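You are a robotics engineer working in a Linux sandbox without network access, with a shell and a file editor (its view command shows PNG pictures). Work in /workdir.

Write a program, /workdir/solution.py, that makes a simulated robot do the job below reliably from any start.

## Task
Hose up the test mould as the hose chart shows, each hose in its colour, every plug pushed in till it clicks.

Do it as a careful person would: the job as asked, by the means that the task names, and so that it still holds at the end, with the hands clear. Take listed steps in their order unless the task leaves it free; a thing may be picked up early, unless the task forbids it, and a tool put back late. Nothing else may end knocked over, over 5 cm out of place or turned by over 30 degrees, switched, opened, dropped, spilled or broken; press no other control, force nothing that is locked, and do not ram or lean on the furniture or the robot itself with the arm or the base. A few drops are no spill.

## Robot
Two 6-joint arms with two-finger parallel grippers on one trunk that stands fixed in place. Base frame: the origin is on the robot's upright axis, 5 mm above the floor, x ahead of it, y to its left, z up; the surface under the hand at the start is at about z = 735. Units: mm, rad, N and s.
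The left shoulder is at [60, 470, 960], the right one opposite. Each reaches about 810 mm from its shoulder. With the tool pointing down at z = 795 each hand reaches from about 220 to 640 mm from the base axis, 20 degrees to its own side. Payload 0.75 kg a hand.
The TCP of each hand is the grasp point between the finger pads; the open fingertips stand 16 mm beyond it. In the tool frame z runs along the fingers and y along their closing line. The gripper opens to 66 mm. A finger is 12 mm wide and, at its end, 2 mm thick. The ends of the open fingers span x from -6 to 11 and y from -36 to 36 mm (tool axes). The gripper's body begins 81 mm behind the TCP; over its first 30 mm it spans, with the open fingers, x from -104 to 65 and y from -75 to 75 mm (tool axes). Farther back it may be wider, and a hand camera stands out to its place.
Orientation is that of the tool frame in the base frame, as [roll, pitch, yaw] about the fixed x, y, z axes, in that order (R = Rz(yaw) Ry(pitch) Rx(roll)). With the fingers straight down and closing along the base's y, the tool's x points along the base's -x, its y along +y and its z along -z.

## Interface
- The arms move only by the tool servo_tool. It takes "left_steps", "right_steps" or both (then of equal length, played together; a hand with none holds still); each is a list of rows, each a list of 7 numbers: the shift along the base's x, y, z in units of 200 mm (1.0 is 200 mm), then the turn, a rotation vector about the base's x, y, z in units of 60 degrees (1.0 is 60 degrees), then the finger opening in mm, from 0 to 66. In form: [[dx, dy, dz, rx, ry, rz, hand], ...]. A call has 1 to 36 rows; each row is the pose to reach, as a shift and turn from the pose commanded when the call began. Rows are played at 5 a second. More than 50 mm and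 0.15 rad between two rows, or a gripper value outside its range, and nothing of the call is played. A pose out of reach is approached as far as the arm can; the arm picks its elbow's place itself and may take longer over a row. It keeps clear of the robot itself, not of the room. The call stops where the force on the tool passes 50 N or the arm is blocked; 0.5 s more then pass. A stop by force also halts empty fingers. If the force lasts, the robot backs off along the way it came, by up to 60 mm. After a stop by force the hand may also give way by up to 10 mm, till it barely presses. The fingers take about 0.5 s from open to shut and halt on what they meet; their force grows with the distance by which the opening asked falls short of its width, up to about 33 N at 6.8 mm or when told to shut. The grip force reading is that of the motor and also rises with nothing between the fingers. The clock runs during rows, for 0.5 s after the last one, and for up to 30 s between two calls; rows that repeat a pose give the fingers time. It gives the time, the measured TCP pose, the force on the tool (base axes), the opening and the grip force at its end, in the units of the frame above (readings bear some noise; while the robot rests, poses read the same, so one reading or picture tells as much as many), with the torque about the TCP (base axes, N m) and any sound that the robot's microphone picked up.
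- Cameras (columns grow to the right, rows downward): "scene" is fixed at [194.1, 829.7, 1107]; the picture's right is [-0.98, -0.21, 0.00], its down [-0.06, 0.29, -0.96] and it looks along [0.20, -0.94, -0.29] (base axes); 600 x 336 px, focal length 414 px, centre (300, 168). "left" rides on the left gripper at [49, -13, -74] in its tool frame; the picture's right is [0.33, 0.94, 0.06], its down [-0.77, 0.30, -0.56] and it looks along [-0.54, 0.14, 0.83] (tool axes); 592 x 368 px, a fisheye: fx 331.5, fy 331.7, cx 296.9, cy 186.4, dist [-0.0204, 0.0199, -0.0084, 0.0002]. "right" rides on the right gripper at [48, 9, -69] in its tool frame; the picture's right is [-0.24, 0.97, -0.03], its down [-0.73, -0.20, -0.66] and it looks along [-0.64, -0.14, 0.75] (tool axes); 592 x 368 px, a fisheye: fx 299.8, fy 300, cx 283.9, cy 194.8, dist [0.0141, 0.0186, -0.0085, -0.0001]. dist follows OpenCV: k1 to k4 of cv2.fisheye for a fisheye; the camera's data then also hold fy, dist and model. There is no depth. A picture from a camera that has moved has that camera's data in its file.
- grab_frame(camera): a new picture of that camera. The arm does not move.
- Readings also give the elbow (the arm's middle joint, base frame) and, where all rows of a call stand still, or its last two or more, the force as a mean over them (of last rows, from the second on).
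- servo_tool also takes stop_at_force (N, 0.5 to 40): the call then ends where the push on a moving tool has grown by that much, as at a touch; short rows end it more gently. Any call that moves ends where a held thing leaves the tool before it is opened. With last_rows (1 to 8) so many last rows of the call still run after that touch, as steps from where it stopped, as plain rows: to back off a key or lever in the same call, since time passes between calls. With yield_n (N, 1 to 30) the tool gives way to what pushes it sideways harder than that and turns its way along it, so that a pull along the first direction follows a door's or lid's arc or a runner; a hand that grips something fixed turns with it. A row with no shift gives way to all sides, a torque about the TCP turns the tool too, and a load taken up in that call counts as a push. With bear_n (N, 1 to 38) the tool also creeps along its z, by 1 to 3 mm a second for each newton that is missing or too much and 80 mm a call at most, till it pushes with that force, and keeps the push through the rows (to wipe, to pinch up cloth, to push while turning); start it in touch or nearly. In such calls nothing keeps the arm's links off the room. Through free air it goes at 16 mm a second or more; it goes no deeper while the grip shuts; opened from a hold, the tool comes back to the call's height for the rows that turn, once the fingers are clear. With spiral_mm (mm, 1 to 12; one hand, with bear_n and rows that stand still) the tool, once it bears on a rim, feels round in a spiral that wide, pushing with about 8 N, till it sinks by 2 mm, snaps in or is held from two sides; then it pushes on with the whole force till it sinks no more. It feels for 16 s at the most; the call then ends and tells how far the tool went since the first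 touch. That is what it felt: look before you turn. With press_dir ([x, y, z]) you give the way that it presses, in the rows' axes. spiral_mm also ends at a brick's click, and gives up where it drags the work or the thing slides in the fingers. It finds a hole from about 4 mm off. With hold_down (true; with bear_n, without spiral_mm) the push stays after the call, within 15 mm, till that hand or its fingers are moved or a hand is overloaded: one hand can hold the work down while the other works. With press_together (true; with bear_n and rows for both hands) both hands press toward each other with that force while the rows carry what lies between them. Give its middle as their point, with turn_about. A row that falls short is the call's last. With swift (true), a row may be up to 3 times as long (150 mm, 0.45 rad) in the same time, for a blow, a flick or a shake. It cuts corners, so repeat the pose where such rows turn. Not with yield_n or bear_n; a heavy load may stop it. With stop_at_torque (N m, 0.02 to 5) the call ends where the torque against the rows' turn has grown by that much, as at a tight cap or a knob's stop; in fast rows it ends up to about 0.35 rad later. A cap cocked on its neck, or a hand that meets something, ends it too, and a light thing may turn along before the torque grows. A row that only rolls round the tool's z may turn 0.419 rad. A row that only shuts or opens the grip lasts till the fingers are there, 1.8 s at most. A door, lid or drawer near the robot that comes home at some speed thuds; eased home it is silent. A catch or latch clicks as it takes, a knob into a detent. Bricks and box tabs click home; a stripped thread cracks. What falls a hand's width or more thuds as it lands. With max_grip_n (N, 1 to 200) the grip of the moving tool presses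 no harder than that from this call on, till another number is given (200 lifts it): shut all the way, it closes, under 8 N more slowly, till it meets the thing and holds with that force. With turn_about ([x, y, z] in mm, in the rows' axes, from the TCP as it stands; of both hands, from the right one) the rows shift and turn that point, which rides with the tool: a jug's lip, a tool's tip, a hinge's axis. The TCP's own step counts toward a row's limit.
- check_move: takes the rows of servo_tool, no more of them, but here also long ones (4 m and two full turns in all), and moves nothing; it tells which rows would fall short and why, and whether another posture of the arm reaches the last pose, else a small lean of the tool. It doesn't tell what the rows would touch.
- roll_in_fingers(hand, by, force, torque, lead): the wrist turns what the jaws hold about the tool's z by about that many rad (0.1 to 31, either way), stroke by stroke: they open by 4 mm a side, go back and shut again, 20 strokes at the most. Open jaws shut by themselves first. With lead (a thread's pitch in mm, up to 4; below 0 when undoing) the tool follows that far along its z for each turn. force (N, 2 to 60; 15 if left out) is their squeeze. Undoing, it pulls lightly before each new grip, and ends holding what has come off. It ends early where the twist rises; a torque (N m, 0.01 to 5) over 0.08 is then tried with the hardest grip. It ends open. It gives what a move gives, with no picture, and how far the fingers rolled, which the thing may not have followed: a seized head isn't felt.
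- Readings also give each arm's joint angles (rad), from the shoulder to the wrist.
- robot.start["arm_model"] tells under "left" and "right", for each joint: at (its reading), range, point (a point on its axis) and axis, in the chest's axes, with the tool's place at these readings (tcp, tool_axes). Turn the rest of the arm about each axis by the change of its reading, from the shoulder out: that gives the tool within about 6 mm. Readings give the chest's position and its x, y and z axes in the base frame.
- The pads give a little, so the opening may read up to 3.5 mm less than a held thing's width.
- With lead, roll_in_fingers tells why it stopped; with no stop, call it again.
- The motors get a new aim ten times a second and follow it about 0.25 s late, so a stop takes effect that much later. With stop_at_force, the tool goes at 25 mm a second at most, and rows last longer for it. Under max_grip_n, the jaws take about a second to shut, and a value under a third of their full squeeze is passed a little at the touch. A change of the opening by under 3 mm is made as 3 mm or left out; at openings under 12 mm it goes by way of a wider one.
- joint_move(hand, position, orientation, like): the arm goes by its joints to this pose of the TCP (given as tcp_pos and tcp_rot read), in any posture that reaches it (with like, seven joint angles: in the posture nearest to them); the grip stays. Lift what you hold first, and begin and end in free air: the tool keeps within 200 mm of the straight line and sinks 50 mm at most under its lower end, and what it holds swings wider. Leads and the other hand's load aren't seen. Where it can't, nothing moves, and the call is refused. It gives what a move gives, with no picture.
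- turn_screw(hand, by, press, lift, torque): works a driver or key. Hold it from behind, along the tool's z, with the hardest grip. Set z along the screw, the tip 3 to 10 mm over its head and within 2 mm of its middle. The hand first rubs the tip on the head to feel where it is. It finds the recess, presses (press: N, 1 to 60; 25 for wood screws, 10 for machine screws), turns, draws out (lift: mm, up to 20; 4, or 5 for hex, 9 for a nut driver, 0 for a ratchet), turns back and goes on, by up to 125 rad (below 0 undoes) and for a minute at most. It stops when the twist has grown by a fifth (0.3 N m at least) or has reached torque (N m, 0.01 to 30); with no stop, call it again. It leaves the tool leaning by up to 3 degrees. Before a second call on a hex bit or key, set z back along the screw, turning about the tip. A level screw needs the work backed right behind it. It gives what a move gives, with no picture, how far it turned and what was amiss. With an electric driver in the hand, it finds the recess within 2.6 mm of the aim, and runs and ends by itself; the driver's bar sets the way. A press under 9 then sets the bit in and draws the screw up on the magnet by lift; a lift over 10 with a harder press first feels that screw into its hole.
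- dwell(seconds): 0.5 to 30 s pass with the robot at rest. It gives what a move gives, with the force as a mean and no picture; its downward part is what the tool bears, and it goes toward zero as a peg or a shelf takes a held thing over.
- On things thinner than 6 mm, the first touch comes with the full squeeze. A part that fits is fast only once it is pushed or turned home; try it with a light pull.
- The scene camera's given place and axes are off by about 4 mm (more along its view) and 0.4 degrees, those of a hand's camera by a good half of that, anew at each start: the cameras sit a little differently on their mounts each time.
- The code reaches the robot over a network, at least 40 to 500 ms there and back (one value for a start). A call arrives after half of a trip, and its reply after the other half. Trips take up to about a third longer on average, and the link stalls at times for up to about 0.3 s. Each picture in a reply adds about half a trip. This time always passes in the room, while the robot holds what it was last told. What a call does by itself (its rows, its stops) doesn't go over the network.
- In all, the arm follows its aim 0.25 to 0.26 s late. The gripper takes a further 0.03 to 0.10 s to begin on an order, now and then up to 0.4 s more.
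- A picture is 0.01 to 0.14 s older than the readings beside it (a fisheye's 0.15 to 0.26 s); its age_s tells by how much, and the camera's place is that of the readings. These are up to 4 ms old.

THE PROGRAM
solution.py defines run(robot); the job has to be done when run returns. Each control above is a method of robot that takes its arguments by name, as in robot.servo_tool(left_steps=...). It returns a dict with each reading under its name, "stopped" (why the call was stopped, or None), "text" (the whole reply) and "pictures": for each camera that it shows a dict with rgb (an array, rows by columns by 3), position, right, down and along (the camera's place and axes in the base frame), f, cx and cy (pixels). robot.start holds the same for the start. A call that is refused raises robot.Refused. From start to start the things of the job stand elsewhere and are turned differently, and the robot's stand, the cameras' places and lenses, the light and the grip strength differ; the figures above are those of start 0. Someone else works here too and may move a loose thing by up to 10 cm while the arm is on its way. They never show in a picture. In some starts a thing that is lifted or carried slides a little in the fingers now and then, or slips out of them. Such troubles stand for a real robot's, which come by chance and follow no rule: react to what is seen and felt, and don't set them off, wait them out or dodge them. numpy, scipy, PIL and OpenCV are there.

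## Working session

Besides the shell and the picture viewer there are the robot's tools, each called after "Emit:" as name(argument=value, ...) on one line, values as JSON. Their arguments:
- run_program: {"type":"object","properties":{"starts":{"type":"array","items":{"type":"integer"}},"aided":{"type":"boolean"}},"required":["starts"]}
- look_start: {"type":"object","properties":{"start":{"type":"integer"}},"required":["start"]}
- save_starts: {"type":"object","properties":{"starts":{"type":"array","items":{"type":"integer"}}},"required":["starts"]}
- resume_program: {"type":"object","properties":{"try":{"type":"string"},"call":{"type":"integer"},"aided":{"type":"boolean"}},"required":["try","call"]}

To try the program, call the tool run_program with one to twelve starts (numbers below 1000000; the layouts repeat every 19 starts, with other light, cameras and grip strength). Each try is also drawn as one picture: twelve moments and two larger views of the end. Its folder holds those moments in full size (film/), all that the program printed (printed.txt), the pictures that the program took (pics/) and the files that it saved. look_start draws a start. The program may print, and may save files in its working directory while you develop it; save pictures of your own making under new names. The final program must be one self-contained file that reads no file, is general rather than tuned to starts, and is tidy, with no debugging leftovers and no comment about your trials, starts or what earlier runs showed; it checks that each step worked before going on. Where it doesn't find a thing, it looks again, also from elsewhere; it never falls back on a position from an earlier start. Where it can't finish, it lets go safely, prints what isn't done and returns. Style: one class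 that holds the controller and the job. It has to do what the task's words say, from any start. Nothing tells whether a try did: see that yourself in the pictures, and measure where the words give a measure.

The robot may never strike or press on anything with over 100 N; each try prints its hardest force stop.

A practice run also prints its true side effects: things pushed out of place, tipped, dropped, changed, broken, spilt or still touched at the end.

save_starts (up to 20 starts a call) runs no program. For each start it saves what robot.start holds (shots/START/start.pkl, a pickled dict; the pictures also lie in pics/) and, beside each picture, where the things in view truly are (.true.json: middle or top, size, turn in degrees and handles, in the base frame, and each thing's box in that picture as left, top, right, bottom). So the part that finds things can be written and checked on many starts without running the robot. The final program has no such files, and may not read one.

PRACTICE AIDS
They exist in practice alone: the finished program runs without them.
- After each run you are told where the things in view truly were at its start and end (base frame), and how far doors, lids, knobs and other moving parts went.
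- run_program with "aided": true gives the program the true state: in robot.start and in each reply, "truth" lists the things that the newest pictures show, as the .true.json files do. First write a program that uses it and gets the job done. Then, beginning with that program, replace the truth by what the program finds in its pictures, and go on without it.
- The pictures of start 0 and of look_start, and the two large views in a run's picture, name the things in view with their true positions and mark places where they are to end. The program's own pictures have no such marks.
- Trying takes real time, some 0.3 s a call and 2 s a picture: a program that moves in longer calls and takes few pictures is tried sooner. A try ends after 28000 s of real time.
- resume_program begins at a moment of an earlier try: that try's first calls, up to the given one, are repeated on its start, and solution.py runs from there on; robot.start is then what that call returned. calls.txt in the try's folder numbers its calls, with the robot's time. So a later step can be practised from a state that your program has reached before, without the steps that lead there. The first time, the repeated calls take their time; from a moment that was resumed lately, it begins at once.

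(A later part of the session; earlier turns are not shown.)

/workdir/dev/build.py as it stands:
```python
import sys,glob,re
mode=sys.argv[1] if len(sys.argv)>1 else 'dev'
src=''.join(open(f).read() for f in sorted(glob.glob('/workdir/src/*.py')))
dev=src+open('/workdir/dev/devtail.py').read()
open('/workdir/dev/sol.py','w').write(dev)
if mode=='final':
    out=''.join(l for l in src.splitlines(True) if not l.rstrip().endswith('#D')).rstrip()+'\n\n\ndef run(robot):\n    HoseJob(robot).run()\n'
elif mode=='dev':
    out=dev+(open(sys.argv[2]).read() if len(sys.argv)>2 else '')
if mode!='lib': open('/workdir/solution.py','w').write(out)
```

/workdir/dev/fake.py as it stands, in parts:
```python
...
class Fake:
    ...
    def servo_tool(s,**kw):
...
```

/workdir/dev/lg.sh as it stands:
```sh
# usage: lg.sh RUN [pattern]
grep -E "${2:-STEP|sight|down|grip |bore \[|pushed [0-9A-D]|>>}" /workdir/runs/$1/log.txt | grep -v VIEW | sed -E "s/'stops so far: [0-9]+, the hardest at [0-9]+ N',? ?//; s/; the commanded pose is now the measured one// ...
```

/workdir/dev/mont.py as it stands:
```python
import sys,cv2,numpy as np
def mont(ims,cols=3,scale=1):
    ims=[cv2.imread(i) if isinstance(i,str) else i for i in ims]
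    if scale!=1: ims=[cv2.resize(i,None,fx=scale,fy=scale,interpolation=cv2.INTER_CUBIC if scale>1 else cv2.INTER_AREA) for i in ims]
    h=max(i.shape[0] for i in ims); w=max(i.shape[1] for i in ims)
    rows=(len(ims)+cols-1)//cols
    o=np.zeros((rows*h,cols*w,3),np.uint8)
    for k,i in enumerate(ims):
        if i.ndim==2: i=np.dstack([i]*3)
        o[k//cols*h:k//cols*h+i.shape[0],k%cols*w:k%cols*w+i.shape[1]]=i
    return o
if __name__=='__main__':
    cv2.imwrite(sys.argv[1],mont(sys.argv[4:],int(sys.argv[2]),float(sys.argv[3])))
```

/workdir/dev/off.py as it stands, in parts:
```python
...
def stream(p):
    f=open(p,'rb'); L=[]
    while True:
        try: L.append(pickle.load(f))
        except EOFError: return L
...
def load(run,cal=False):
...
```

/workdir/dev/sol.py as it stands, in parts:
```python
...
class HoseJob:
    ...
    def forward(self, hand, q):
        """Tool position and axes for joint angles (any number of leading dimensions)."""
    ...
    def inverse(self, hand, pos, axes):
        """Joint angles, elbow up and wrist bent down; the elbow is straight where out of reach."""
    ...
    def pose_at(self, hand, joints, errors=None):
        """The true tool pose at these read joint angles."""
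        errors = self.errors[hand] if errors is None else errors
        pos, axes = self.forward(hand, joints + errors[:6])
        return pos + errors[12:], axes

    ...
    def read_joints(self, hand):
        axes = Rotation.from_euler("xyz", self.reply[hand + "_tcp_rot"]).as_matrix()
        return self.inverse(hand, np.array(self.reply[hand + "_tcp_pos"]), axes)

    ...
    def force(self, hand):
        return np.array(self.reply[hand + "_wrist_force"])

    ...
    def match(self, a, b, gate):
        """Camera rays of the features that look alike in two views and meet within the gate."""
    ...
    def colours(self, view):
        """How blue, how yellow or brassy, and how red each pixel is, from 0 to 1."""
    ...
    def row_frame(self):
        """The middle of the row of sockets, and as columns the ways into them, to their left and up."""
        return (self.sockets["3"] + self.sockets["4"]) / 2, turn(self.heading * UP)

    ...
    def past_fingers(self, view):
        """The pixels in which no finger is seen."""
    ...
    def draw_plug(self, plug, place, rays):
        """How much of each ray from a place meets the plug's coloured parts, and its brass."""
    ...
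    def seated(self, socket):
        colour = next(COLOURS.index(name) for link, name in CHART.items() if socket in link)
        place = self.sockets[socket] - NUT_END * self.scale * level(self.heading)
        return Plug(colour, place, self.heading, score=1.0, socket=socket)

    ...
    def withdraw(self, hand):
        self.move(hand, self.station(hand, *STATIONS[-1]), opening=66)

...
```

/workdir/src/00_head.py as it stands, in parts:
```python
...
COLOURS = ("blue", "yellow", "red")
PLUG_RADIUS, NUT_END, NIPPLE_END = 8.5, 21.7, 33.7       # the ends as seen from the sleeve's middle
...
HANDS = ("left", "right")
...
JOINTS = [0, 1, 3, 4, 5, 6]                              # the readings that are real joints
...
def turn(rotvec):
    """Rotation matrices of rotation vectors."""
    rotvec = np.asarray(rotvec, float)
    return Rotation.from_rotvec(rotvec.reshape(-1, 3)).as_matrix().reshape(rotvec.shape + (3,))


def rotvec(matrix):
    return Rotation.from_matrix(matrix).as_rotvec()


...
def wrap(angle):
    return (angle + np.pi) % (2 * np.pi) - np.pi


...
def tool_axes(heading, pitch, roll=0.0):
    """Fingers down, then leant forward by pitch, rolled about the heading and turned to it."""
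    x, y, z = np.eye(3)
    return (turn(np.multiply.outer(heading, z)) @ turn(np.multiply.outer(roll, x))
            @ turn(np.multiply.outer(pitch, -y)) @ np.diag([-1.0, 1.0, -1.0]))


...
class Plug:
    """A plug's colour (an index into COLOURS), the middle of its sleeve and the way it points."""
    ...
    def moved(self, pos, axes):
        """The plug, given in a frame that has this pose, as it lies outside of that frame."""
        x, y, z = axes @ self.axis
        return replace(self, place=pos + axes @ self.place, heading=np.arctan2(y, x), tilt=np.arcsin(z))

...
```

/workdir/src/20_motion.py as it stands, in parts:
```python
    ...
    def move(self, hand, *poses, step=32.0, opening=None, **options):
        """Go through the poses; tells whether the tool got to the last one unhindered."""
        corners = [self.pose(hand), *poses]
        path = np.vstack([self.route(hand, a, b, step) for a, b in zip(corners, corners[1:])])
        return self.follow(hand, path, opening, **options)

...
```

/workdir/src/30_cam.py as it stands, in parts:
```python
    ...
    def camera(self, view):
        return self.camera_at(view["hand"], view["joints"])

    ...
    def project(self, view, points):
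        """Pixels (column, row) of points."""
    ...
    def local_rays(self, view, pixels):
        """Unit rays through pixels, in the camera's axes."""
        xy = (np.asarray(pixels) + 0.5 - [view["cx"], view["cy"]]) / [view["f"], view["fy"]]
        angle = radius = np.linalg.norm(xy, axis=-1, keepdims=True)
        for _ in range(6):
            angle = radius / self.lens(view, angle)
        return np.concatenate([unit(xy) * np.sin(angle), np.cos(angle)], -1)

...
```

```bash
cd /workdir && cat >> dev/off.py <<'EOF'
import re,ast
def full(run):
    """job with the run's state, views by call number, tagged views"""
    j,V=load(run); j.S=stream(f'/workdir/runs/{run}/state.pkl'); j.__dict__.update(j.S[0][1]); j.V={v['n']:v for v in V}; j.tags=[]; sock=None
    for l in open(f'/workdir/runs/{run}/log.txt'):
        m=re.match(r'\[(\d+) \d+\] (STEP|VIEW) (\w*) ?(.*)',l)
        if m and m[2]=='STEP': sock=m[3]
        elif m and int(m[1])+1 in j.V: j.tags.append((m[3],sock,j.V[int(m[1])+1],m[4]))
    return j
def at(j,n): j.__dict__.update([d for k,d in j.S if k<=n][-1])
def heldof(txt):
    m=re.match(r'(\[.*\]) (\S+) (\d)',txt); return Plug(int(m[3]),np.array(ast.literal_eval(m[1])),np.pi,float(m[2]))
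def trueplugs(j,v,gauge=0):
    P=[]
    for t in v['truth'] or []:
        if 'plug' in t['name']:
            p=Plug(COLOURS.index(t['name'].split()[0]),np.array(t['centre'])+gauge,np.radians(t['yaw']+90),np.radians(t['tilt']-90)); p.place=p.place-11*j.scale*p.axis; P.append(p)
    return P
def gauge(j):
    """map minus truth, from the seated plugs"""
    D=[]; F=j.S[-1][1]['filled']
    for v in list(j.V.values())[-12:]:
        for p in trueplugs(j,v):
            D+=[j.seated(s).place-p.place for s in F if np.linalg.norm(j.seated(s).place-p.place)<16]
    return np.mean(D,0)
EOF
cat > dev/t15.py <<'EOF'
from off import *
j=full(sys.argv[1]); g=gauge(j); print('gauge',g); F=j.row_frame()[1]
print([t for t in j.V[max(j.V)]['truth'] if 'plug' in t['name']][:1])
for tag,s,v,txt in j.tags:
    if tag in('grip','way','front','pushed'):
        h=heldof(txt); pos,ax=j.pose_at(v['hand'],v['joints']); P=trueplugs(j,v,g); p=min(P,key=lambda p:np.linalg.norm(p.place-pos)); q=p.moved(-pos@ax,ax.T)
        B=np.array([h.axis,[0,1,0],np.cross(h.axis,[0,1,0])]); tip=p.place+NIPPLE_END*j.scale*p.axis
        print(v['n'],s,v['hand'][0],tag.ljust(6),(B@(q.place-h.place)).round(1),np.degrees([wrap(np.pi-q.heading),h.tilt-q.tilt]).round(),((tip-j.sockets[s])@F).round(1) if tag=='front' else '')
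EOF
python3 dev/build.py lib; python3 dev/t15.py 008_start16 | grep -v way
```

```text
gauge [ 2.04 -1.56  2.4 ]
[{'name': 'blue hose plug', 'centre': [536.0, 175.0, 784.0], 'size': [18.0, 16.0, 43.0], 'yaw': -98.0, 'tilt': 91, 'foot_top_z': [776.0, 793.0]}]
76 B l grip   [3.1 0.2 0.5] [2. 1.] 
84 B l front  [ 3.8  0.3 -0.2] [1. 1.] [-1.6  0.2 -0.7]
86 B l pushed [ 2.7 -0.4  0.7] [1. 4.] 
107 A l grip   [-1.8 -0.1 -0.3] [-0.  0.] 
114 A l front  [-2.3  0.5  0.6] [0. 0.] [-8.9  0.7 -0.3]
116 A l pushed [-3.   0.2 -0.3] [1. 5.] 
137 3 l grip   [-3.5 -0.6  0.6] [ 1. -0.] 
147 3 l front  [-3.6 -0.7  0.8] [0. 0.] [-9.  -1.1  0.8]
149 3 l pushed [-3.1 -0.4  0.8] [0. 0.] 
162 3 l front  [-3.8 -0.1  0.6] [ 0. -0.] [-9.3  0.9 -0.2]
164 3 l pushed [-3.6  0.   0.4] [1. 0.] 
176 3 l front  [-3.6 -1.   0.1] [ 1. -1.] [-10.3   0.7  -1.6]
178 3 l pushed [-4.5  0.5  0.3] [0. 4.] 
199 1 l grip   [-3.2 -0.5  0.7] [1. 0.] 
210 1 l front  [-3.1  0.2  0.3] [0. 0.] [-9.3 -0.1 -0.7]
212 1 l pushed [-3.3  0.9  0.8] [ 0. -0.] 
225 1 l front  [-3.4 -0.3  0.5] [ 0. -0.] [-8.2 -0.9  1.3]
227 1 l pushed [-3.6  0.2  0.3] [0. 1.] 
240 1 l front  [-3.   0.   1.1] [0. 1.] [-8.5  1.1  0.7]
242 1 l pushed [-2.9 -0.1  0.3] [-0.  0.] 
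266 1 l grip   [-2.5 -1.1  0.8] [1. 0.] 
279 1 l front  [-2.3 -0.3  0.4] [ 0. -0.] [-6.  -1.6  2.3]
281 1 l pushed [-2.9  0.3  1.3] [ 0. -0.] 
292 1 l front  [-3.2  0.1  1. ] [0. 0.] [-9.3 -0.1  0.3]
294 1 l pushed [-2.5 -0.4  0.7] [1. 0.] 
307 1 l front  [-2.9  0.3  0.8] [0. 0.] [-7.  -1.7  2.7]
309 1 l pushed [-3.9  0.7  0.5] [1. 0.] 
336 2 r grip   [ 4.3 -2.2 -1.7] [1. 0.] 
343 2 r front  [ 2.5 -0.4 -1.4] [ 0. -0.] [-4.4  1.2 -1.4]
345 2 r pushed [ 2.6 -0.1 -1.9] [-0.  0.] 
358 2 r front  [ 3.  -0.8 -1.5] [ 0. -0.] [-1.4  1.7  0.6]
360 2 r pushed [ 2.3 -0.4 -1.6] [-1.  0.] 
372 2 r front  [ 2.8 -0.8 -1.6] [0. 0.] [-4.9 -1.9 -3.4]
374 2 r pushed [ 2.9 -1.5 -1.4] [-1.  3.] 
394 4 r grip   [-1.  -1.   0.8] [-0. -2.] 
401 4 r front  [-2.  -0.6  0.9] [-0. -3.] [-8.1  0.1 -1.1]
403 4 r pushed [-2.8 -0.3  0.7] [-1.  6.] 
428 5 r grip   [ 3.6 -2.3  0.8] [-0.  0.] 
441 5 r front  [ 2.7 -0.3  0.8] [ 0. -0.] [-2.2  2.   2.2]
443 5 r pushed [ 2.8  0.1 -0.2] [-1.  1.] 
455 5 r front  [ 3.  -0.4  0.8] [-0.  0.] [-2.8 -0.5  0.2]
457 5 r pushed [ 2.5 -0.5  1.3] [-1.  6.] 
469 5 r front  [2.4 0.3 0.2] [ 0. -4.] [-3.2  1.8 -2.3]
471 5 r pushed [ 2.7 -0.9  0.9] [-2.  3.] 
493 1 l grip   [-1.9 -1.1  0.6] [1. 0.] 
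506 1 l front  [-2.6  0.3  1.1] [1. 0.] [-8.5  1.1  0.3]
508 1 l pushed [-2.  -0.2  0. ] [1. 0.] 
517 1 l front  [-3.   0.5  0.3] [0. 0.] [-8.3  0.1  0.3]
519 1 l pushed [-3.   0.1  1.1] [1. 4.] 
539 C r grip   [-0.6  0.1  0.3] [-0. -0.] 
552 C r front  [ 0.8 -0.3  1.7] [-0. -1.] [-7.2 -1.8  0.5]
554 C r pushed [-0.1 -0.8  0.4] [-0. -1.] 
563 C r front  [ 0.3 -0.7  1. ] [-1. -1.] [-6.4 -0.7 -0.5]
565 C r pushed [-0.4 -0.6  1. ] [-1. -0.] 
578 C r front  [-0.4 -0.7  0.6] [0. 0.] [-5.6  0.9  0.9]
580 C r pushed [-0.5 -0.1  1.6] [-1. -0.] 
605 6 r grip   [-0.3 -0.4 -0. ] [-1.  0.] 
615 6 r front  [-1.4 -0.2 -0.2] [-1. -0.] [-6.9  0.3 -0.5]
617 6 r pushed [-1.9 -0.6  0.4] [-1.  3.] 
637 D r grip   [ 1.1 -0.3 -0.1] [-0.  0.] 
646 D r front  [ 1.7 -0.4  1. ] [0. 0.] [-4.4  0.3  0.1]
648 D r pushed [ 1.  -0.5  1.4] [-0.  4.] 
670 C r grip   [ 0.3 -1.6  3.9] [ -1. -10.] 
683 C r front  [ 0.1 -0.3  3.6] [ -1. -10.] [-5.8 -0.5 -2.9]
685 C r pushed [-0.7 -0.7  3.2] [-0.  3.] 
```

```bash
cd /workdir && grep -E "trim|STEP|pushed [0-9A-D]" runs/008_start16/log.txt | sed -n 20,75p | sed -E 's/ +/ /g'; cat > dev/t16.py <<'EOF'
from off import *
def chain(j,hand):
    """(n, segment, commanded q, measured q, kw, force) after each call"""
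    out=[]; j.reply=j.L[0][2]; q=j.read_joints(hand); P,A=j.forward(hand,q); seg=0
    for n,(name,kw,d) in enumerate(j.L):
        if name!='servo_tool' or hand+'_steps' not in kw: continue
        j.reply=d; q=j.read_joints(hand); R=np.array(kw[hand+'_steps']); Ps=P+200*R[:,:3]; As=turn(R[:,3:6]*np.pi/3)@A; P,A=Ps[-1],As[-1]
        if d['stopped'] or 'bear_n' in kw or 'reach' in d['text']: seg+=1; P,A=j.forward(hand,q)
        out.append((n,seg,j.inverse(hand,P,A),q,kw,j.force(hand)))
    return out
if __name__=='__main__':
    j=full(sys.argv[1]); C=chain(j,sys.argv[2]); a,b=map(int,sys.argv[3:5]); np.set_printoptions(formatter={'float':lambda x:'%5.1f'%x})
    for p,c in zip(C,C[1:]):
        if a<=c[0]<=b: print(c[0],c[1],len(c[4][sys.argv[2]+'_steps']),'moved',np.clip((c[3]-p[3])*1e3,-99,99),'lag',(c[2]-c[3])*1e3,'F',c[5])
EOF
python3 dev/t16.py 008_start16 left 198 241
```

```text
[144 301] trim [ 1.4 0.8 -0.5] [ 0.3 -0.1 0.1] [ 3.8 13. 6.6 2. 2. 4. ]
[145 302] trim [ 0.5 -0.6 0.3] [0. 0.1 0.1] [ 3.8 13.8 8.5 2. 2. 4. ]
[146 304] trim [ 0.5 -0.6 0.2] [0. 0.1 0.1] [ 3.8 13.8 8.5 2. 2. 4. ]
[148 309] pushed 3 [ 16.5 -24.5 6. ] [-16.7 12.6 2.4] 16.3
[153 316] trim [-3. 0.8 2.1] [-0.4 -0. 0.1] [ 3.8 13.8 8.5 2. 2. 4. ]
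[154 317] trim [ 0.5 -1.2 -0.3] [ 0.3 0.1 -0.3] [ 3.8 13.8 8.5 2. 2. 4. ]
[156 319] trim [-1.2 1. -0.4] [-0.1 0. -0.1] [ 3.8 13.8 8.5 2. 2. 4. ]
[157 321] trim [ 1.5 -0.1 -0.1] [ 0.3 -0.5 -0.4] [ 3.8 13.8 8.5 2. 2. 4. ]
[158 322] trim [ 0.6 -0.6 -0.3] [-0.3 0.3 0.5] [ 3.8 14.8 10.4 2. 2. 4. ]
[159 324] trim [ 0.2 0.5 -2. ] [0.1 0.1 0.2] [ 3.8 14.8 10.4 2. 2. 4. ]
[160 325] trim [-0.4 0.2 -1.2] [ 0.2 0.1 -0.2] [ 3.8 14.8 10.4 2. 2. 4. ]
[163 333] pushed 3 [ 16.4 -21. 7.7] [-13.9 6.5 1.8] 16.3
[168 339] trim [-0.8 1.4 0.9] [ 0. -0. -0.3] [ 3.8 14.8 10.4 2. 2. 4. ]
[170 341] trim [ 0.9 -0.2 -0.8] [-0.2 0. 0.1] [ 3.8 14.8 10.4 2. 2. 4. ]
[171 343] trim [ 0.4 1.9 -2.2] [0.5 0. 0.1] [ 3.8 15.3 10. 2. 2. 4. ]
[172 344] trim [ 0.9 0.4 -0.4] [ 0. -0.1 0.1] [ 3.8 15.3 9.7 2. 2. 4. ]
[173 346] trim [ 1.4 -1.4 2. ] [-0.4 0.1 0.3] [ 3.8 15.3 9.7 2. 2. 4. ]
[174 347] trim [-0.2 1.8 -1.4] [ 0.2 -0.2 -0.2] [ 3.8 15.3 6.8 2. 2. 4. ]
[177 354] pushed 3 [15.9 -1. -0.4] [ 3.7 -2.9 5.1] 16.3
[192 377] STEP 1 left 25 [484. 59. 753.] -24
[195 394] trim [ 0.9 -1.6 1.5] [-0.6 -0.4 -0.2] [ 3.8 15.4 8.2 2. 2. 4. ]
[196 395] trim [0.2 0.5 0.3] [ 0.2 -0.1 -0. ] [ 3.8 15.4 8.2 2. 2. 4. ]
[203 406] trim [-2.9 1.6 0.2] [0.1 0.2 0.2] [ 3.8 15.4 8.2 2. 2. 4. ]
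[204 407] trim [-0.3 -1.6 -0.7] [-0. 0.2 0.2] [ 3.8 15.4 8.2 2. 2. 4. ]
[206 410] trim [ 0.8 0.5 -0. ] [-0.3 -0.3 -0.2] [ 3.8 15.4 8.2 2. 2. 4. ]
[207 411] trim [ 0.3 0.7 -1.2] [ 0. 0.2 -0.1] [ 4.4 15.4 8.2 2. 2. 4. ]
[208 413] trim [2.1 0.1 1.2] [ 0.2 -0.2 0.2] [ 4.4 16.1 8.2 2. 2. 4. ]
[209 414] trim [-0.4 -0.2 -0.3] [-0.5 0.1 0.1] [ 4.4 16.1 6.4 2. 2. 4. ]
[211 424] pushed 1 [ 16.8 -24. 1.2] [ -2.7 -12.6 -2.5] 16.3
[216 431] trim [-3.1 3.4 -2.8] [0. 0.5 0.3] [ 4.4 16.1 6.4 2. 2. 4. ]
[217 432] trim [ 0.8 0.5 -0.3] [0.1 0.1 0. ] [ 4.4 16.1 6.4 2. 2. 4. ]
[219 434] trim [-0.8 -0.1 -1.3] [ 0. 0.2 -0.2] [ 4.4 16.1 6.4 2. 2. 4. ]
[220 436] trim [ 1.3 -0.4 1.4] [ 0.2 -0.2 0. ] [ 4.4 16.6 6.4 2. 2. 4. ]
[221 437] trim [ 1.1 -1.2 1.9] [-0.5 -0.5 0.1] [ 4.4 16.6 5.5 2. 2. 4. ]
[222 439] trim [-1.2 0.5 -2. ] [ 0.2 0.3 -0.1] [ 4.4 16.2 6.1 2. 2. 4. ]
[223 440] trim [ 0.9 -0.8 1.6] [ 0.2 -0. 0. ] [ 4.4 16.7 6.1 2. 2. 4. ]
[226 448] pushed 1 [ 16.7 -33.3 -9.3] [ 6.1 -6.7 -0.3] 16.3
[231 454] trim [-4.2 3.7 -5.6] [ 0.4 0.6 -0.4] [ 4.4 16.7 6.2 2. 2. 4. ]
[232 456] trim [ 0.8 0.1 -1.6] [0.2 0.1 0.3] [ 4.4 16.7 6.2 2. 2. 4. ]
[234 458] trim [-0.3 -0.5 -1.1] [-0.1 0.1 0. ] [ 4.4 16.7 6.2 2. 2. 4. ]
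[235 459] trim [ 1.8 -0.6 3.2] [-0. -0.3 -0.6] [ 4.4 16. 6.2 2. 2. 4. ]
[236 461] trim [0.9 0.2 0. ] [-0.3 -0.4 0.3] [ 4.5 16.5 4.6 2. 2. 4. ]
[237 462] trim [-1.8 1.8 -2.2] [0.2 0.6 0.5] [ 4.5 16.5 5.8 2. 2. 4. ]
[238 464] trim [-0.3 -1.1 -0. ] [-0.2 0. -0.5] [ 4.5 16.5 5.8 2. 2. 4. ]
[241 470] pushed 1 [ 16.2 -43.4 -27.3] [ 9.6 -10.4 -2.8] 16.3
[259 503] STEP 1 left 25 [448. 27. 753.] -40
[262 519] trim [ 1.4 1.3 -0.4] [-0. 0. 0.] [ 4.5 16.5 5.8 2. 2. 4. ]
[263 521] trim [-0.3 -0.2 -0.1] [ 0.1 -0.2 0.1] [ 4. 16.5 5.8 2. 2. 4. ]
[270 532] trim [-2.9 1. -4.3] [0.3 0.3 0.1] [ 4. 16.5 5.8 2. 2. 4. ]
[271 533] trim [ 0.5 -0.4 0.2] [ 0.1 -0.2 -0.3] [ 4. 16.7 5.8 2. 2. 4. ]
[273 536] trim [-1.5 0.4 -1.9] [-0.1 0.3 0.2] [ 4. 16.7 5.8 2. 2. 4. ]
[274 537] trim [ 0.1 -0. -0.9] [ 0.2 -0. -0.1] [ 4. 16.7 5.8 2. 2. 4. ]
[275 538] trim [ 0.7 -0.2 2.7] [-0.1 0. 0.1] [ 4. 15.9 6.7 2. 2. 4. ]
[276 540] trim [ 1.2 -0. -1.5] [ 0. -0.2 -0. ] [ 4. 14.8 6.7 2. 2. 4. ]
[277 541] trim [-0.4 1.2 -1.6] [0.1 0.3 0. ] [ 4. 15.1 6.7 2. 2. 4. ]
[280 562] pushed 1 [ 16.5 -11.7 18.4] [-9.8 -8.7 -0.6] 16.3
198 8 3 moved [ -5.9  -0.4  -0.3  -1.4   6.3   1.0] lag [  6.0   0.4   0.3   1.3  -6.3  -0.9] F [ -2.7   3.0   3.4]
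200 8 8 moved [ 15.1 -99.0  29.6  43.8  99.0 -45.9] lag [  3.1 -27.3  -0.0   3.4   1.0  -9.3] F [ -0.6   0.5  -5.2]
201 8 7 moved [ 82.9 -27.2  43.2 -30.5 -45.0  99.0] lag [  2.1 -29.8  23.6  13.5 -12.9  -6.2] F [  6.8  -8.1  -2.5]
203 8 7 moved [-28.6  99.0 -56.1  15.0 -67.1 -18.9] lag [ -8.1   8.4  -3.8  21.5 -14.0 -23.6] F [ -6.3   8.2   1.5]
204 8 4 moved [ -0.7  13.5 -23.1   6.2   6.9  -6.2] lag [ -9.9   3.1   5.0  18.4 -20.8 -25.6] F [ -7.6   7.9   1.3]
206 8 6 moved [-31.7  47.1 -91.3  32.1  26.7 -66.5] lag [ -7.4   5.9  -2.6  18.6  -3.5 -21.2] F [ -1.5   2.3   1.1]
207 8 4 moved [ -0.1   5.1  -9.2   6.3  13.7  -3.1] lag [  2.7   3.6  -1.4  11.7  -4.5  -5.1] F [ -6.5   8.1   1.6]
208 8 4 moved [  1.4   0.9  -9.3 -12.5   7.7  11.3] lag [  3.8 -29.6   6.8  13.5 -11.7  -9.0] F [  1.2   0.7  -3.3]
209 8 4 moved [  0.1  -5.5  17.7  10.8 -19.1  -2.3] lag [  3.6 -27.1  15.6  12.9  -4.8 -18.9] F [  5.8  -7.1  -3.7]
211 9 10 moved [-14.8  99.0 -99.0  99.0  99.0 -99.0] lag [  0.1   0.1  -0.1  -0.1   0.1   0.1] F [ -2.7 -12.6  -2.5]
213 9 6 moved [-18.8 -99.0  99.0 -99.0 -99.0  99.0] lag [ 95.7  24.3 -14.7  44.6  28.8  -5.6] F [  9.2  -8.4  -4.6]
214 9 7 moved [ 89.2 -99.0  99.0  36.7  33.2  -7.1] lag [102.3  39.0 -30.7  62.3  33.0 -21.4] F [  5.8  -6.9  -4.0]
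216 9 7 moved [-28.1  99.0 -48.5  15.8 -69.8 -24.9] lag [ 91.6  78.3 -70.3  66.6  42.7 -38.4] F [ -6.6   7.5   1.7]
217 9 4 moved [ -0.7   8.5 -24.9  -1.9  12.5  -9.2] lag [ 91.9  76.7 -68.2  60.4  45.3 -34.6] F [ -6.3   7.3   1.4]
219 9 6 moved [-25.6  55.2 -99.0  39.9  43.1 -63.5] lag [ 89.6  72.6 -65.3  51.7  45.8 -23.5] F [ -7.6   8.1   1.4]
220 9 4 moved [  0.3   0.4  -9.4 -11.1   7.9   8.2] lag [ 89.4  35.7 -50.7  48.3  35.6 -14.6] F [ -1.1  -0.3  -3.7]
221 9 4 moved [  0.0  -5.3  12.0  -0.3 -18.8   6.5] lag [ 89.8  39.5 -41.5  58.6  41.7 -21.8] F [  8.9  -9.5  -4.2]
222 9 4 moved [  0.1   5.2  -1.1   8.8  12.3 -11.9] lag [ 89.3  74.2 -61.3  58.6  48.4 -27.5] F [ -3.3   3.7   2.4]
223 9 4 moved [ -0.1   0.5 -13.0  -3.5   9.5   1.8] lag [ 89.4  36.5 -44.4  49.7  36.3 -14.9] F [  3.8  -4.9  -4.6]
224 9 4 moved [  0.4  -3.7  10.4  -7.2 -13.0  10.4] lag [ 89.6  38.4 -32.5  58.4  34.7 -24.1] F [  7.8  -9.4  -3.1]
226 10 10 moved [ -1.9  99.0 -99.0  99.0  99.0 -99.0] lag [  0.1   0.1  -0.2  -0.1   0.1   0.1] F [  6.1  -6.7  -0.3]
228 10 6 moved [ 72.7 -99.0  99.0 -99.0 -99.0  99.0] lag [  7.6  -9.1  -0.7   2.8  -0.3   3.6] F [  8.1 -10.4  -4.1]
229 10 7 moved [-12.8 -99.0  99.0   6.8   1.4  -8.7] lag [ -3.2 -11.5  14.9  13.2  -6.8 -17.6] F [  6.0  -9.3  -3.5]
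231 10 7 moved [-32.3  99.0 -42.5  15.8 -74.5 -44.4] lag [ -2.5  26.3 -23.6   6.7   1.2  -8.7] F [ -5.7   7.3   1.9]
232 10 4 moved [  0.8   8.9 -30.1 -11.8  16.2  17.0] lag [ -3.2  20.1 -16.5   6.6  -0.7  -6.8] F [ -6.5   8.1   2.2]
234 10 6 moved [-27.0  51.8 -99.0  42.6  38.9 -67.4] lag [ -3.3  18.3 -16.5   7.1   1.5 -13.4] F [ -6.9   9.0   1.7]
235 10 4 moved [ -2.3  -5.3  -3.8  -0.0   3.2 -14.5] lag [ -1.0 -11.7 -13.2  -0.6  -1.6   1.0] F [ -0.9  -0.6  -5.1]
236 10 4 moved [  1.8   1.1  10.9 -11.9 -12.9  27.7] lag [  8.4  21.9  -7.0   7.6   5.6  -2.8] F [  1.8  -1.0   1.5]
237 10 4 moved [  0.4   1.9  -1.4  11.6  16.6  -4.8] lag [  7.9  22.0 -21.4   7.8   4.4 -17.4] F [ -7.2   8.7   1.1]
238 10 4 moved [ -0.6  -0.3  -3.7   5.8 -11.2 -21.7] lag [  8.5  22.4 -22.7  -5.2   6.2  -2.9] F [ -6.6   8.8   1.3]
239 10 4 moved [  0.5   2.3  -5.4 -17.8  12.9  18.0] lag [  8.0  20.2 -17.4   3.5   3.2   1.8] F [ -6.1   8.9   1.5]
241 11 10 moved [ 14.8  99.0 -99.0  99.0  99.0 -99.0] lag [  0.1   0.1  -0.2  -0.1   0.1   0.1] F [  9.6 -10.4  -2.8]
```

```bash
cd /workdir && cat > /tmp/t.py <<'EOF'
import sys; sys.path.insert(0,'dev')
from t16 import *
j=full('008_start16'); np.set_printoptions(formatter={'float':lambda x:'%5.1f'%x})
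for h in HANDS:
    C=chain(j,h); D=np.array([c[3]-np.array(j.L[c[0]][2][h+'_joint angles'])[JOINTS] for c in C])*1e3; print(D.mean(0),D.std(0))
    D=np.array([c[3]-j.V[c[0]+1]['joints'] for c in C if c[0]+1 in j.V])*1e3; print(D.mean(0),D.std(0))
for n in range(203,210): print(j.L[n][2]['left_tcp_pos'],j.L[n][2]['left_tcp_rot'],j.L[n][2]['left_joint angles'],j.L[n][2]['right_tcp_rot'],j.L[n][2]['left_elbow'],j.L[n][2]['left_moment'])
print(j.V[205]['position'].tolist(),j.V[205]['right'].tolist())
EOF
python3 /tmp/t.py
```

```text
[  0.2   0.9  -1.7   0.1   0.9  -0.1] [  0.7   0.8   1.5   1.3   1.3   1.4]
[ -0.2  -0.2   0.0   0.2   0.3  -0.1] [  0.4   0.9   1.7   1.5   1.4   1.4]
[ -0.2  -0.3   0.2  -0.2   0.0  -0.4] [  0.7   0.8   1.1   1.2   1.2   1.3]
[ -0.6   0.0  -0.5  -0.5   0.5  -0.4] [  0.5   0.8   1.2   1.1   1.2   1.3]
[456.2, 35.0, 793.1] [-2.979, 0.403, 3.047] [0.887, 0.784, 0.0, 1.333, -0.274, 0.641, 0.946] [3.099, -0.447, -3.089] [221.1, 273.0, 1130.0] [0.05, 0.03, 0.02]
[458.8, 31.8, 792.2] [-2.976, 0.403, 3.048] [0.887, 0.798, 0.0, 1.311, -0.269, 0.646, 0.941] [3.099, -0.447, -3.089] [221.9, 271.1, 1126.9] [-0.03, -0.07, 0.0]Traceback (most recent call last):
  File "/tmp/t.py", line 7, in <module>
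    for n in range(203,210): print(j.L[n][2]['left_tcp_pos'],j.L[n][2]['left_tcp_rot'],j.L[n][2]['left_joint angles'],j.L[n][2]['right_tcp_rot'],j.L[n][2]['left_elbow'],j.L[n][2]['left_moment'])
                                   ~~~~~~~~~^^^^^^^^^^^^^^^^
KeyError: 'left_tcp_pos'
```

```bash
cd /workdir && cat > dev/e4.py <<'EOF'

def experiment(j):
    h='left'; j.withdraw('right'); R=tool_axes(0,0.4); P=np.array([460,35,900.])
    j.move(h,(P,R),rest=8); c=j.read_joints(h)+j.slack[h]; log=[]
    def go(tag,dq,rows=3,**kw):
        nonlocal c
        p0,a0=j.forward(h,c); c=c+dq; p,a=j.forward(h,c)
        j.reply=j.robot.servo_tool(left_steps=[np.r_[(p-p0)/200,rotvec(a@a0.T)/np.radians(60),66].tolist()]*rows,**kw)
        log.append((tag,c.copy(),j.read_joints(h),np.array(j.reply['left_joint angles'])[JOINTS],j.force(h)))
    for k in range(4): go('stay',0)
    for i,d,n in ((4,.002,10),(1,.004,14),(2,.003,14)):
        for s in (1,-1):
            for k in range(n): go('j%d'%i,s*d*np.eye(6)[i])
    for k in range(36):
        p,a=j.forward(h,c); go('x',j.inverse(h,p+[.7,0,0],a)-c)
    _pickle.dump(log,open('fr.pkl','wb'))
EOF
python3 dev/build.py dev dev/e4.py
```

```text
(no output)
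```

Emit:
run_program(starts=[16,5], aided=true)

```text
start 16: the program ran to its end; ended at 152 s after 118 calls; force stops 0; side effects: none; picture: runs/009_start16/film.png
truly, at the start (base frame, mm): blue water hose middle [407.0, 308.0, 744.0]; blue hose plug middle [527.0, 297.0, 747.0], turned -117.0 degrees; blue hose plug middle [503.0, 236.0, 747.0], turned -105.0 degrees; blue water hose middle [374.0, 54.0, 744.0]; blue hose plug middle [485.0, 98.0, 747.0], turned -92.0 degrees; blue hose plug middle [493.0, 26.0, 747.0], turned -80.0 degrees; yellow water hose middle [321.0, -76.0, 744.0]; yellow hose plug middle [445.0, -112.0, 747.0], turned -130.0 degrees; yellow hose plug middle [367.0, -197.0, 747.0], turned -137.0 degrees; red water hose middle [322.0, -197.0, 747.0]; red hose plug middle [444.0, -173.0, 748.0], turned -109.0 degrees; red hose plug middle [425.0, -266.0, 747.0], turned -91.0 degrees; red water hose middle [319.0, -353.0, 744.0]; red hose plug middle [441.0, -348.0, 747.0], turned -118.0 degrees; red hose plug middle [413.0, -438.0, 747.0], turned -109.0 degrees
truly, at the end (base frame, mm): blue water hose middle [407.0, 308.0, 744.0]; blue hose plug middle [527.0, 297.0, 747.0], turned -117.0 degrees; blue hose plug middle [503.0, 236.0, 747.0], turned -105.0 degrees; blue water hose middle [374.0, 54.0, 744.0]; blue hose plug middle [485.0, 98.0, 747.0], turned -92.0 degrees; blue hose plug middle [493.0, 26.0, 747.0], turned -80.0 degrees; yellow water hose middle [321.0, -76.0, 744.0]; yellow hose plug middle [445.0, -112.0, 747.0], turned -130.0 degrees; yellow hose plug middle [367.0, -197.0, 747.0], turned -137.0 degrees; red water hose middle [322.0, -197.0, 747.0]; red hose plug middle [444.0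, -173.0, 748.0], turned -109.0 degrees; red hose plug middle [425.0, -266.0, 747.0], turned -91.0 degrees; red water hose middle [319.0, -353.0, 744.0]; red hose plug middle [441.0, -348.0, 747.0], turned -118.0 degrees; red hose plug middle [413.0, -438.0, 747.0], turned -109.0 degrees; hose chart middle [775.0, -145.0, 881.0], turned -98.0 degrees

start 5: the program ran to its end; ended at 141 s after 118 calls; force stops 0; side effects: none; picture: runs/009_start5/film.png
truly, at the start (base frame, mm): blue water hose middle [415.0, 283.0, 743.0]; blue hose plug middle [505.0, 391.0, 746.0], turned -60.0 degrees; blue hose plug middle [541.0, 251.0, 746.0], turned -77.0 degrees; blue water hose middle [375.0, 37.0, 742.0]; blue hose plug middle [478.0, 107.0, 746.0], turned -77.0 degrees; blue hose plug middle [500.0, 10.0, 746.0], turned -77.0 degrees; yellow water hose middle [322.0, -122.0, 743.0]; yellow hose plug middle [390.0, -22.0, 746.0], turned -64.0 degrees; yellow hose plug middle [449.0, -99.0, 746.0], turned -57.0 degrees; red water hose middle [296.0, -245.0, 743.0]; red hose plug middle [407.0, -181.0, 746.0], turned -81.0 degrees; red hose plug middle [411.0, -261.0, 746.0], turned -69.0 degrees; red water hose middle [287.0, -380.0, 743.0]; red hose plug middle [403.0, -320.0, 746.0], turned -88.0 degrees; red hose plug middle [399.0, -423.0, 746.0], turned -78.0 degrees
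truly, at the end (base frame, mm): blue water hose middle [415.0, 283.0, 743.0]; blue hose plug middle [505.0, 391.0, 746.0], turned -60.0 degrees; blue hose plug middle [541.0, 251.0, 746.0], turned -77.0 degrees; blue water hose middle [375.0, 37.0, 742.0]; blue hose plug middle [478.0, 107.0, 746.0], turned -77.0 degrees; blue hose plug middle [500.0, 10.0, 746.0], turned -77.0 degrees; yellow water hose middle [322.0, -122.0, 743.0]; yellow hose plug middle [390.0, -22.0, 746.0], turned -64.0 degrees; yellow hose plug middle [449.0, -99.0, 746.0], turned -57.0 degrees; red water hose middle [296.0, -245.0, 743.0]; red hose plug middle [407.0, -181.0, 746.0], turned -81.0 degrees; red hose plug middle [411.0, -261.0, 746.0], turned -69.0 degrees; red water hose middle [287.0, -380.0, 743.0]; red hose plug middle [403.0, -320.0, 746.0], turned -88.0 degrees; red hose plug middle [399.0, -423.0, 746.0], turned -78.0 degrees; hose chart middle [802.0, -117.0, 867.0], turned -92.0 degrees
```

```bash
cd /workdir && cat > dev/plot.py <<'EOF'
import numpy as np,cv2
COL=[(0,0,0),(0,0,255),(255,0,0),(0,160,0),(200,0,200),(0,160,200)]
def plot(ys,w=900,h=170,title='',xs=None,lines=True):
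    im=np.full((h,w,3),255,np.uint8); lo=min(np.min(y) for y in ys); hi=max(np.max(y) for y in ys)+1e-9
    xs=xs or [np.arange(len(y)) for y in ys]; a=min(np.min(x) for x in xs); b=max(np.max(x) for x in xs)+1e-9
    for x,y,c in zip(xs,ys,COL):
        P=np.column_stack([5+(np.array(x)-a)/(b-a)*(w-10),h-5-(np.array(y)-lo)/(hi-lo)*(h-22)]).astype(np.int32)
        if lines: cv2.polylines(im,[P],False,c,1,cv2.LINE_AA)
        for p in P: cv2.circle(im,tuple(map(int,p)),2,c,-1)
    cv2.putText(im,'%s x %.1f..%.1f y %.1f..%.1f'%(title,a,b,lo,hi),(4,13),0,.45,(0,0,0)); cv2.rectangle(im,(0,0),(w-1,h-1),(180,180,180)); return im
EOF
cat > /tmp/t.py <<'EOF'
import sys; sys.path.insert(0,'dev')
from off import *; from plot import plot
I=[]
for i in range(6):
  for s in (16,5):
    L=pickle.load(open(f'runs/009_start{s}/fr.pkl','rb')); c,q,q2=(np.array([l[k] for l in L])*1e3 for k in (1,2,3))
    I.append(plot([c[:,i]-c[0,i],q[:,i]-c[0,i],q2[:,i]-c[0,i]],title='j%d'%i))
cv2.imwrite('w/a.png',mont(I,2))
EOF
python3 /tmp/t.py
```

```text
(no output)
```

View /workdir/w/a.png

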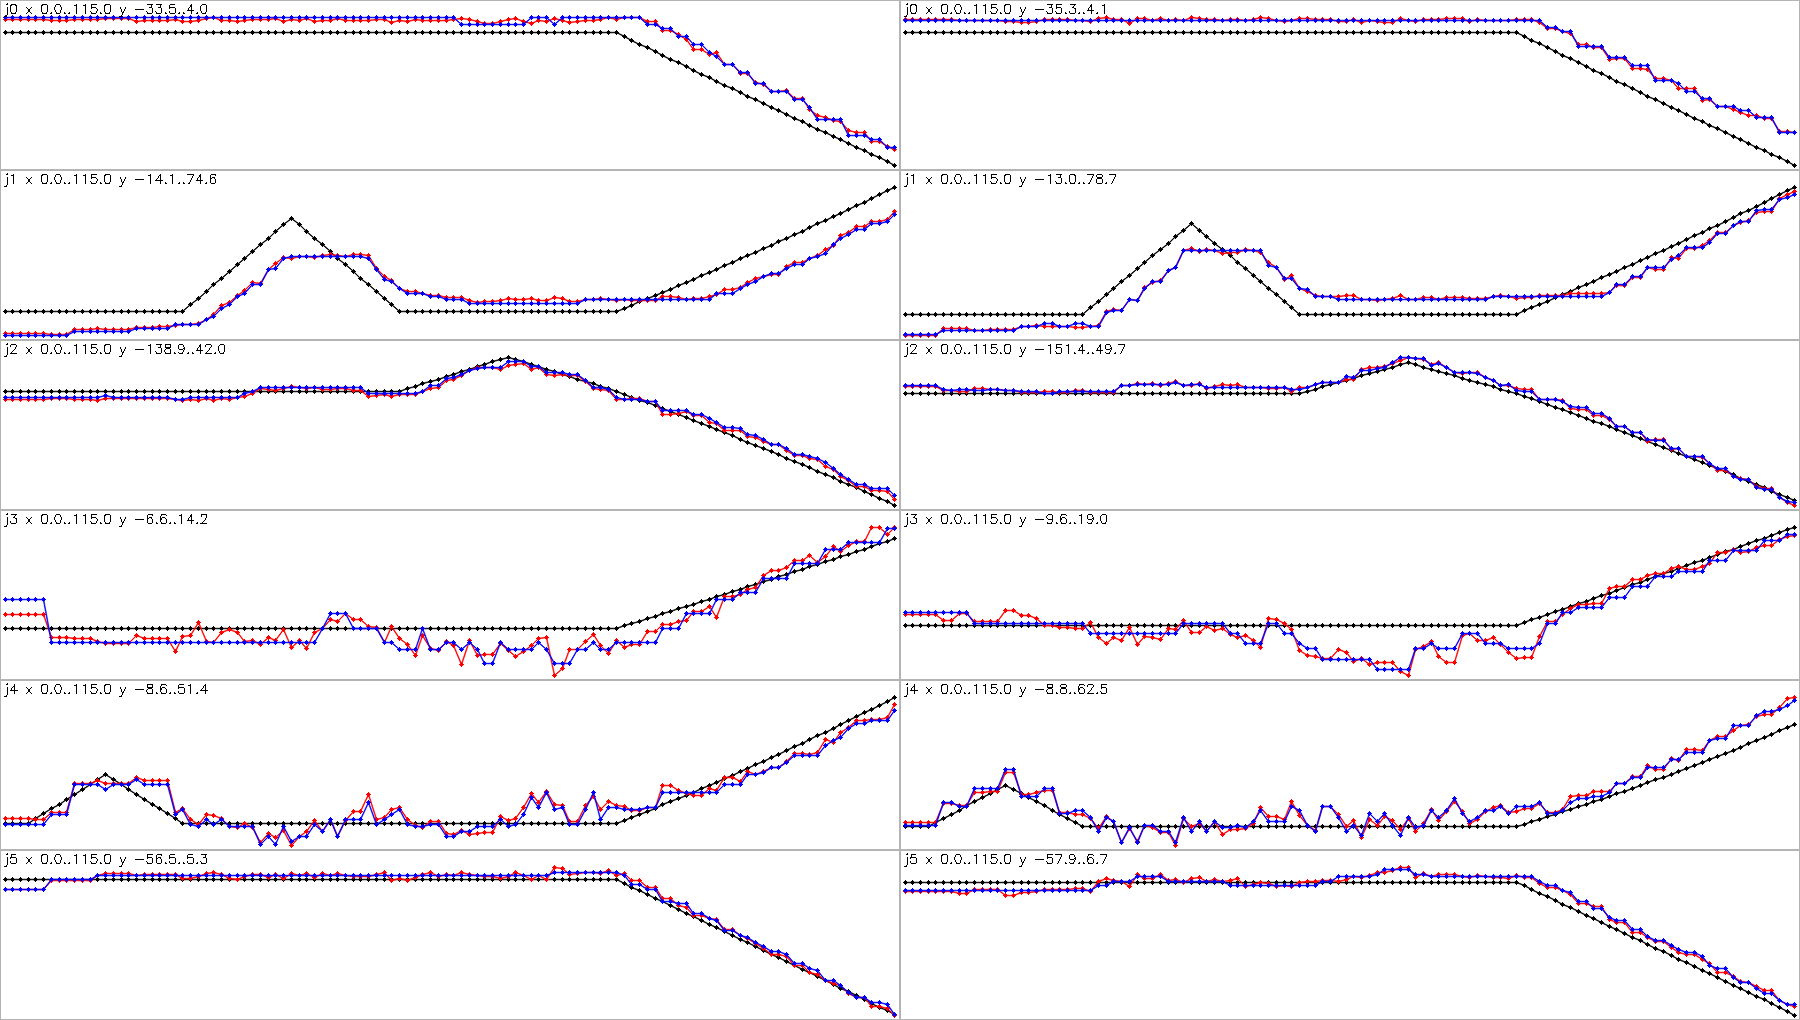

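```bash
cd /workdir; cat > dev/t17.py <<'EOF'
from off import *
def crop(j,v,p,outline=True,size=150,zoom=2,col=False):
    c=j.project(v,p.place+10*p.axis).round().astype(int); y,x=np.mgrid[-size//2:size//2:1/zoom,-size//2:size//2:1/zoom]; px=np.dstack([x+c[0],y+c[1]]).astype(np.float32)
    im=cv2.remap(v['rgb'] if not col else (j.colours(v)[...,::-1]*255).astype(np.uint8),px,None,cv2.INTER_CUBIC)[...,::-1].copy()
    if outline:
        pl,ax=j.camera(v); d=j.draw_plug(p,pl,j.local_rays(v,px.reshape(-1,2))@ax.T).reshape(*x.shape,2)
        for m,cl in ((d[...,0]>.5,(255,255,255)),(d[...,1]>.5,(255,255,255)),(cv2.remap(j.past_fingers(v),px,None,0)>0,(255,0,255))):
            cv2.drawContours(im,cv2.findContours(m.astype(np.uint8),cv2.RETR_LIST,1)[0],-1,cl,1)
    return im
if __name__=='__main__':
  I=[]
  for run,socks in (('008_start16','B24'),('008_start14','A56')):
    j=full(run); g=gauge(j)
    for s in socks:
        for tag in ('hover','grip','way','way','bore','front'):
            v=next(v for t,k,v,_ in j.tags if t==tag and k==s); pos,ax=j.pose_at(v['hand'],v['joints']); p=min(trueplugs(j,v,g),key=lambda p:np.linalg.norm(p.place-pos-(tag=='hover')*60*ax[:,2]))
            I.append(crop(j,v,p,outline=tag in('hover','grip') or len(I)%6==3,col=len(I)%6==3))
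  cv2.imwrite('w/a.png',mont(I,6))
EOF
python3 dev/t17.py
```

```text
(no output)
```

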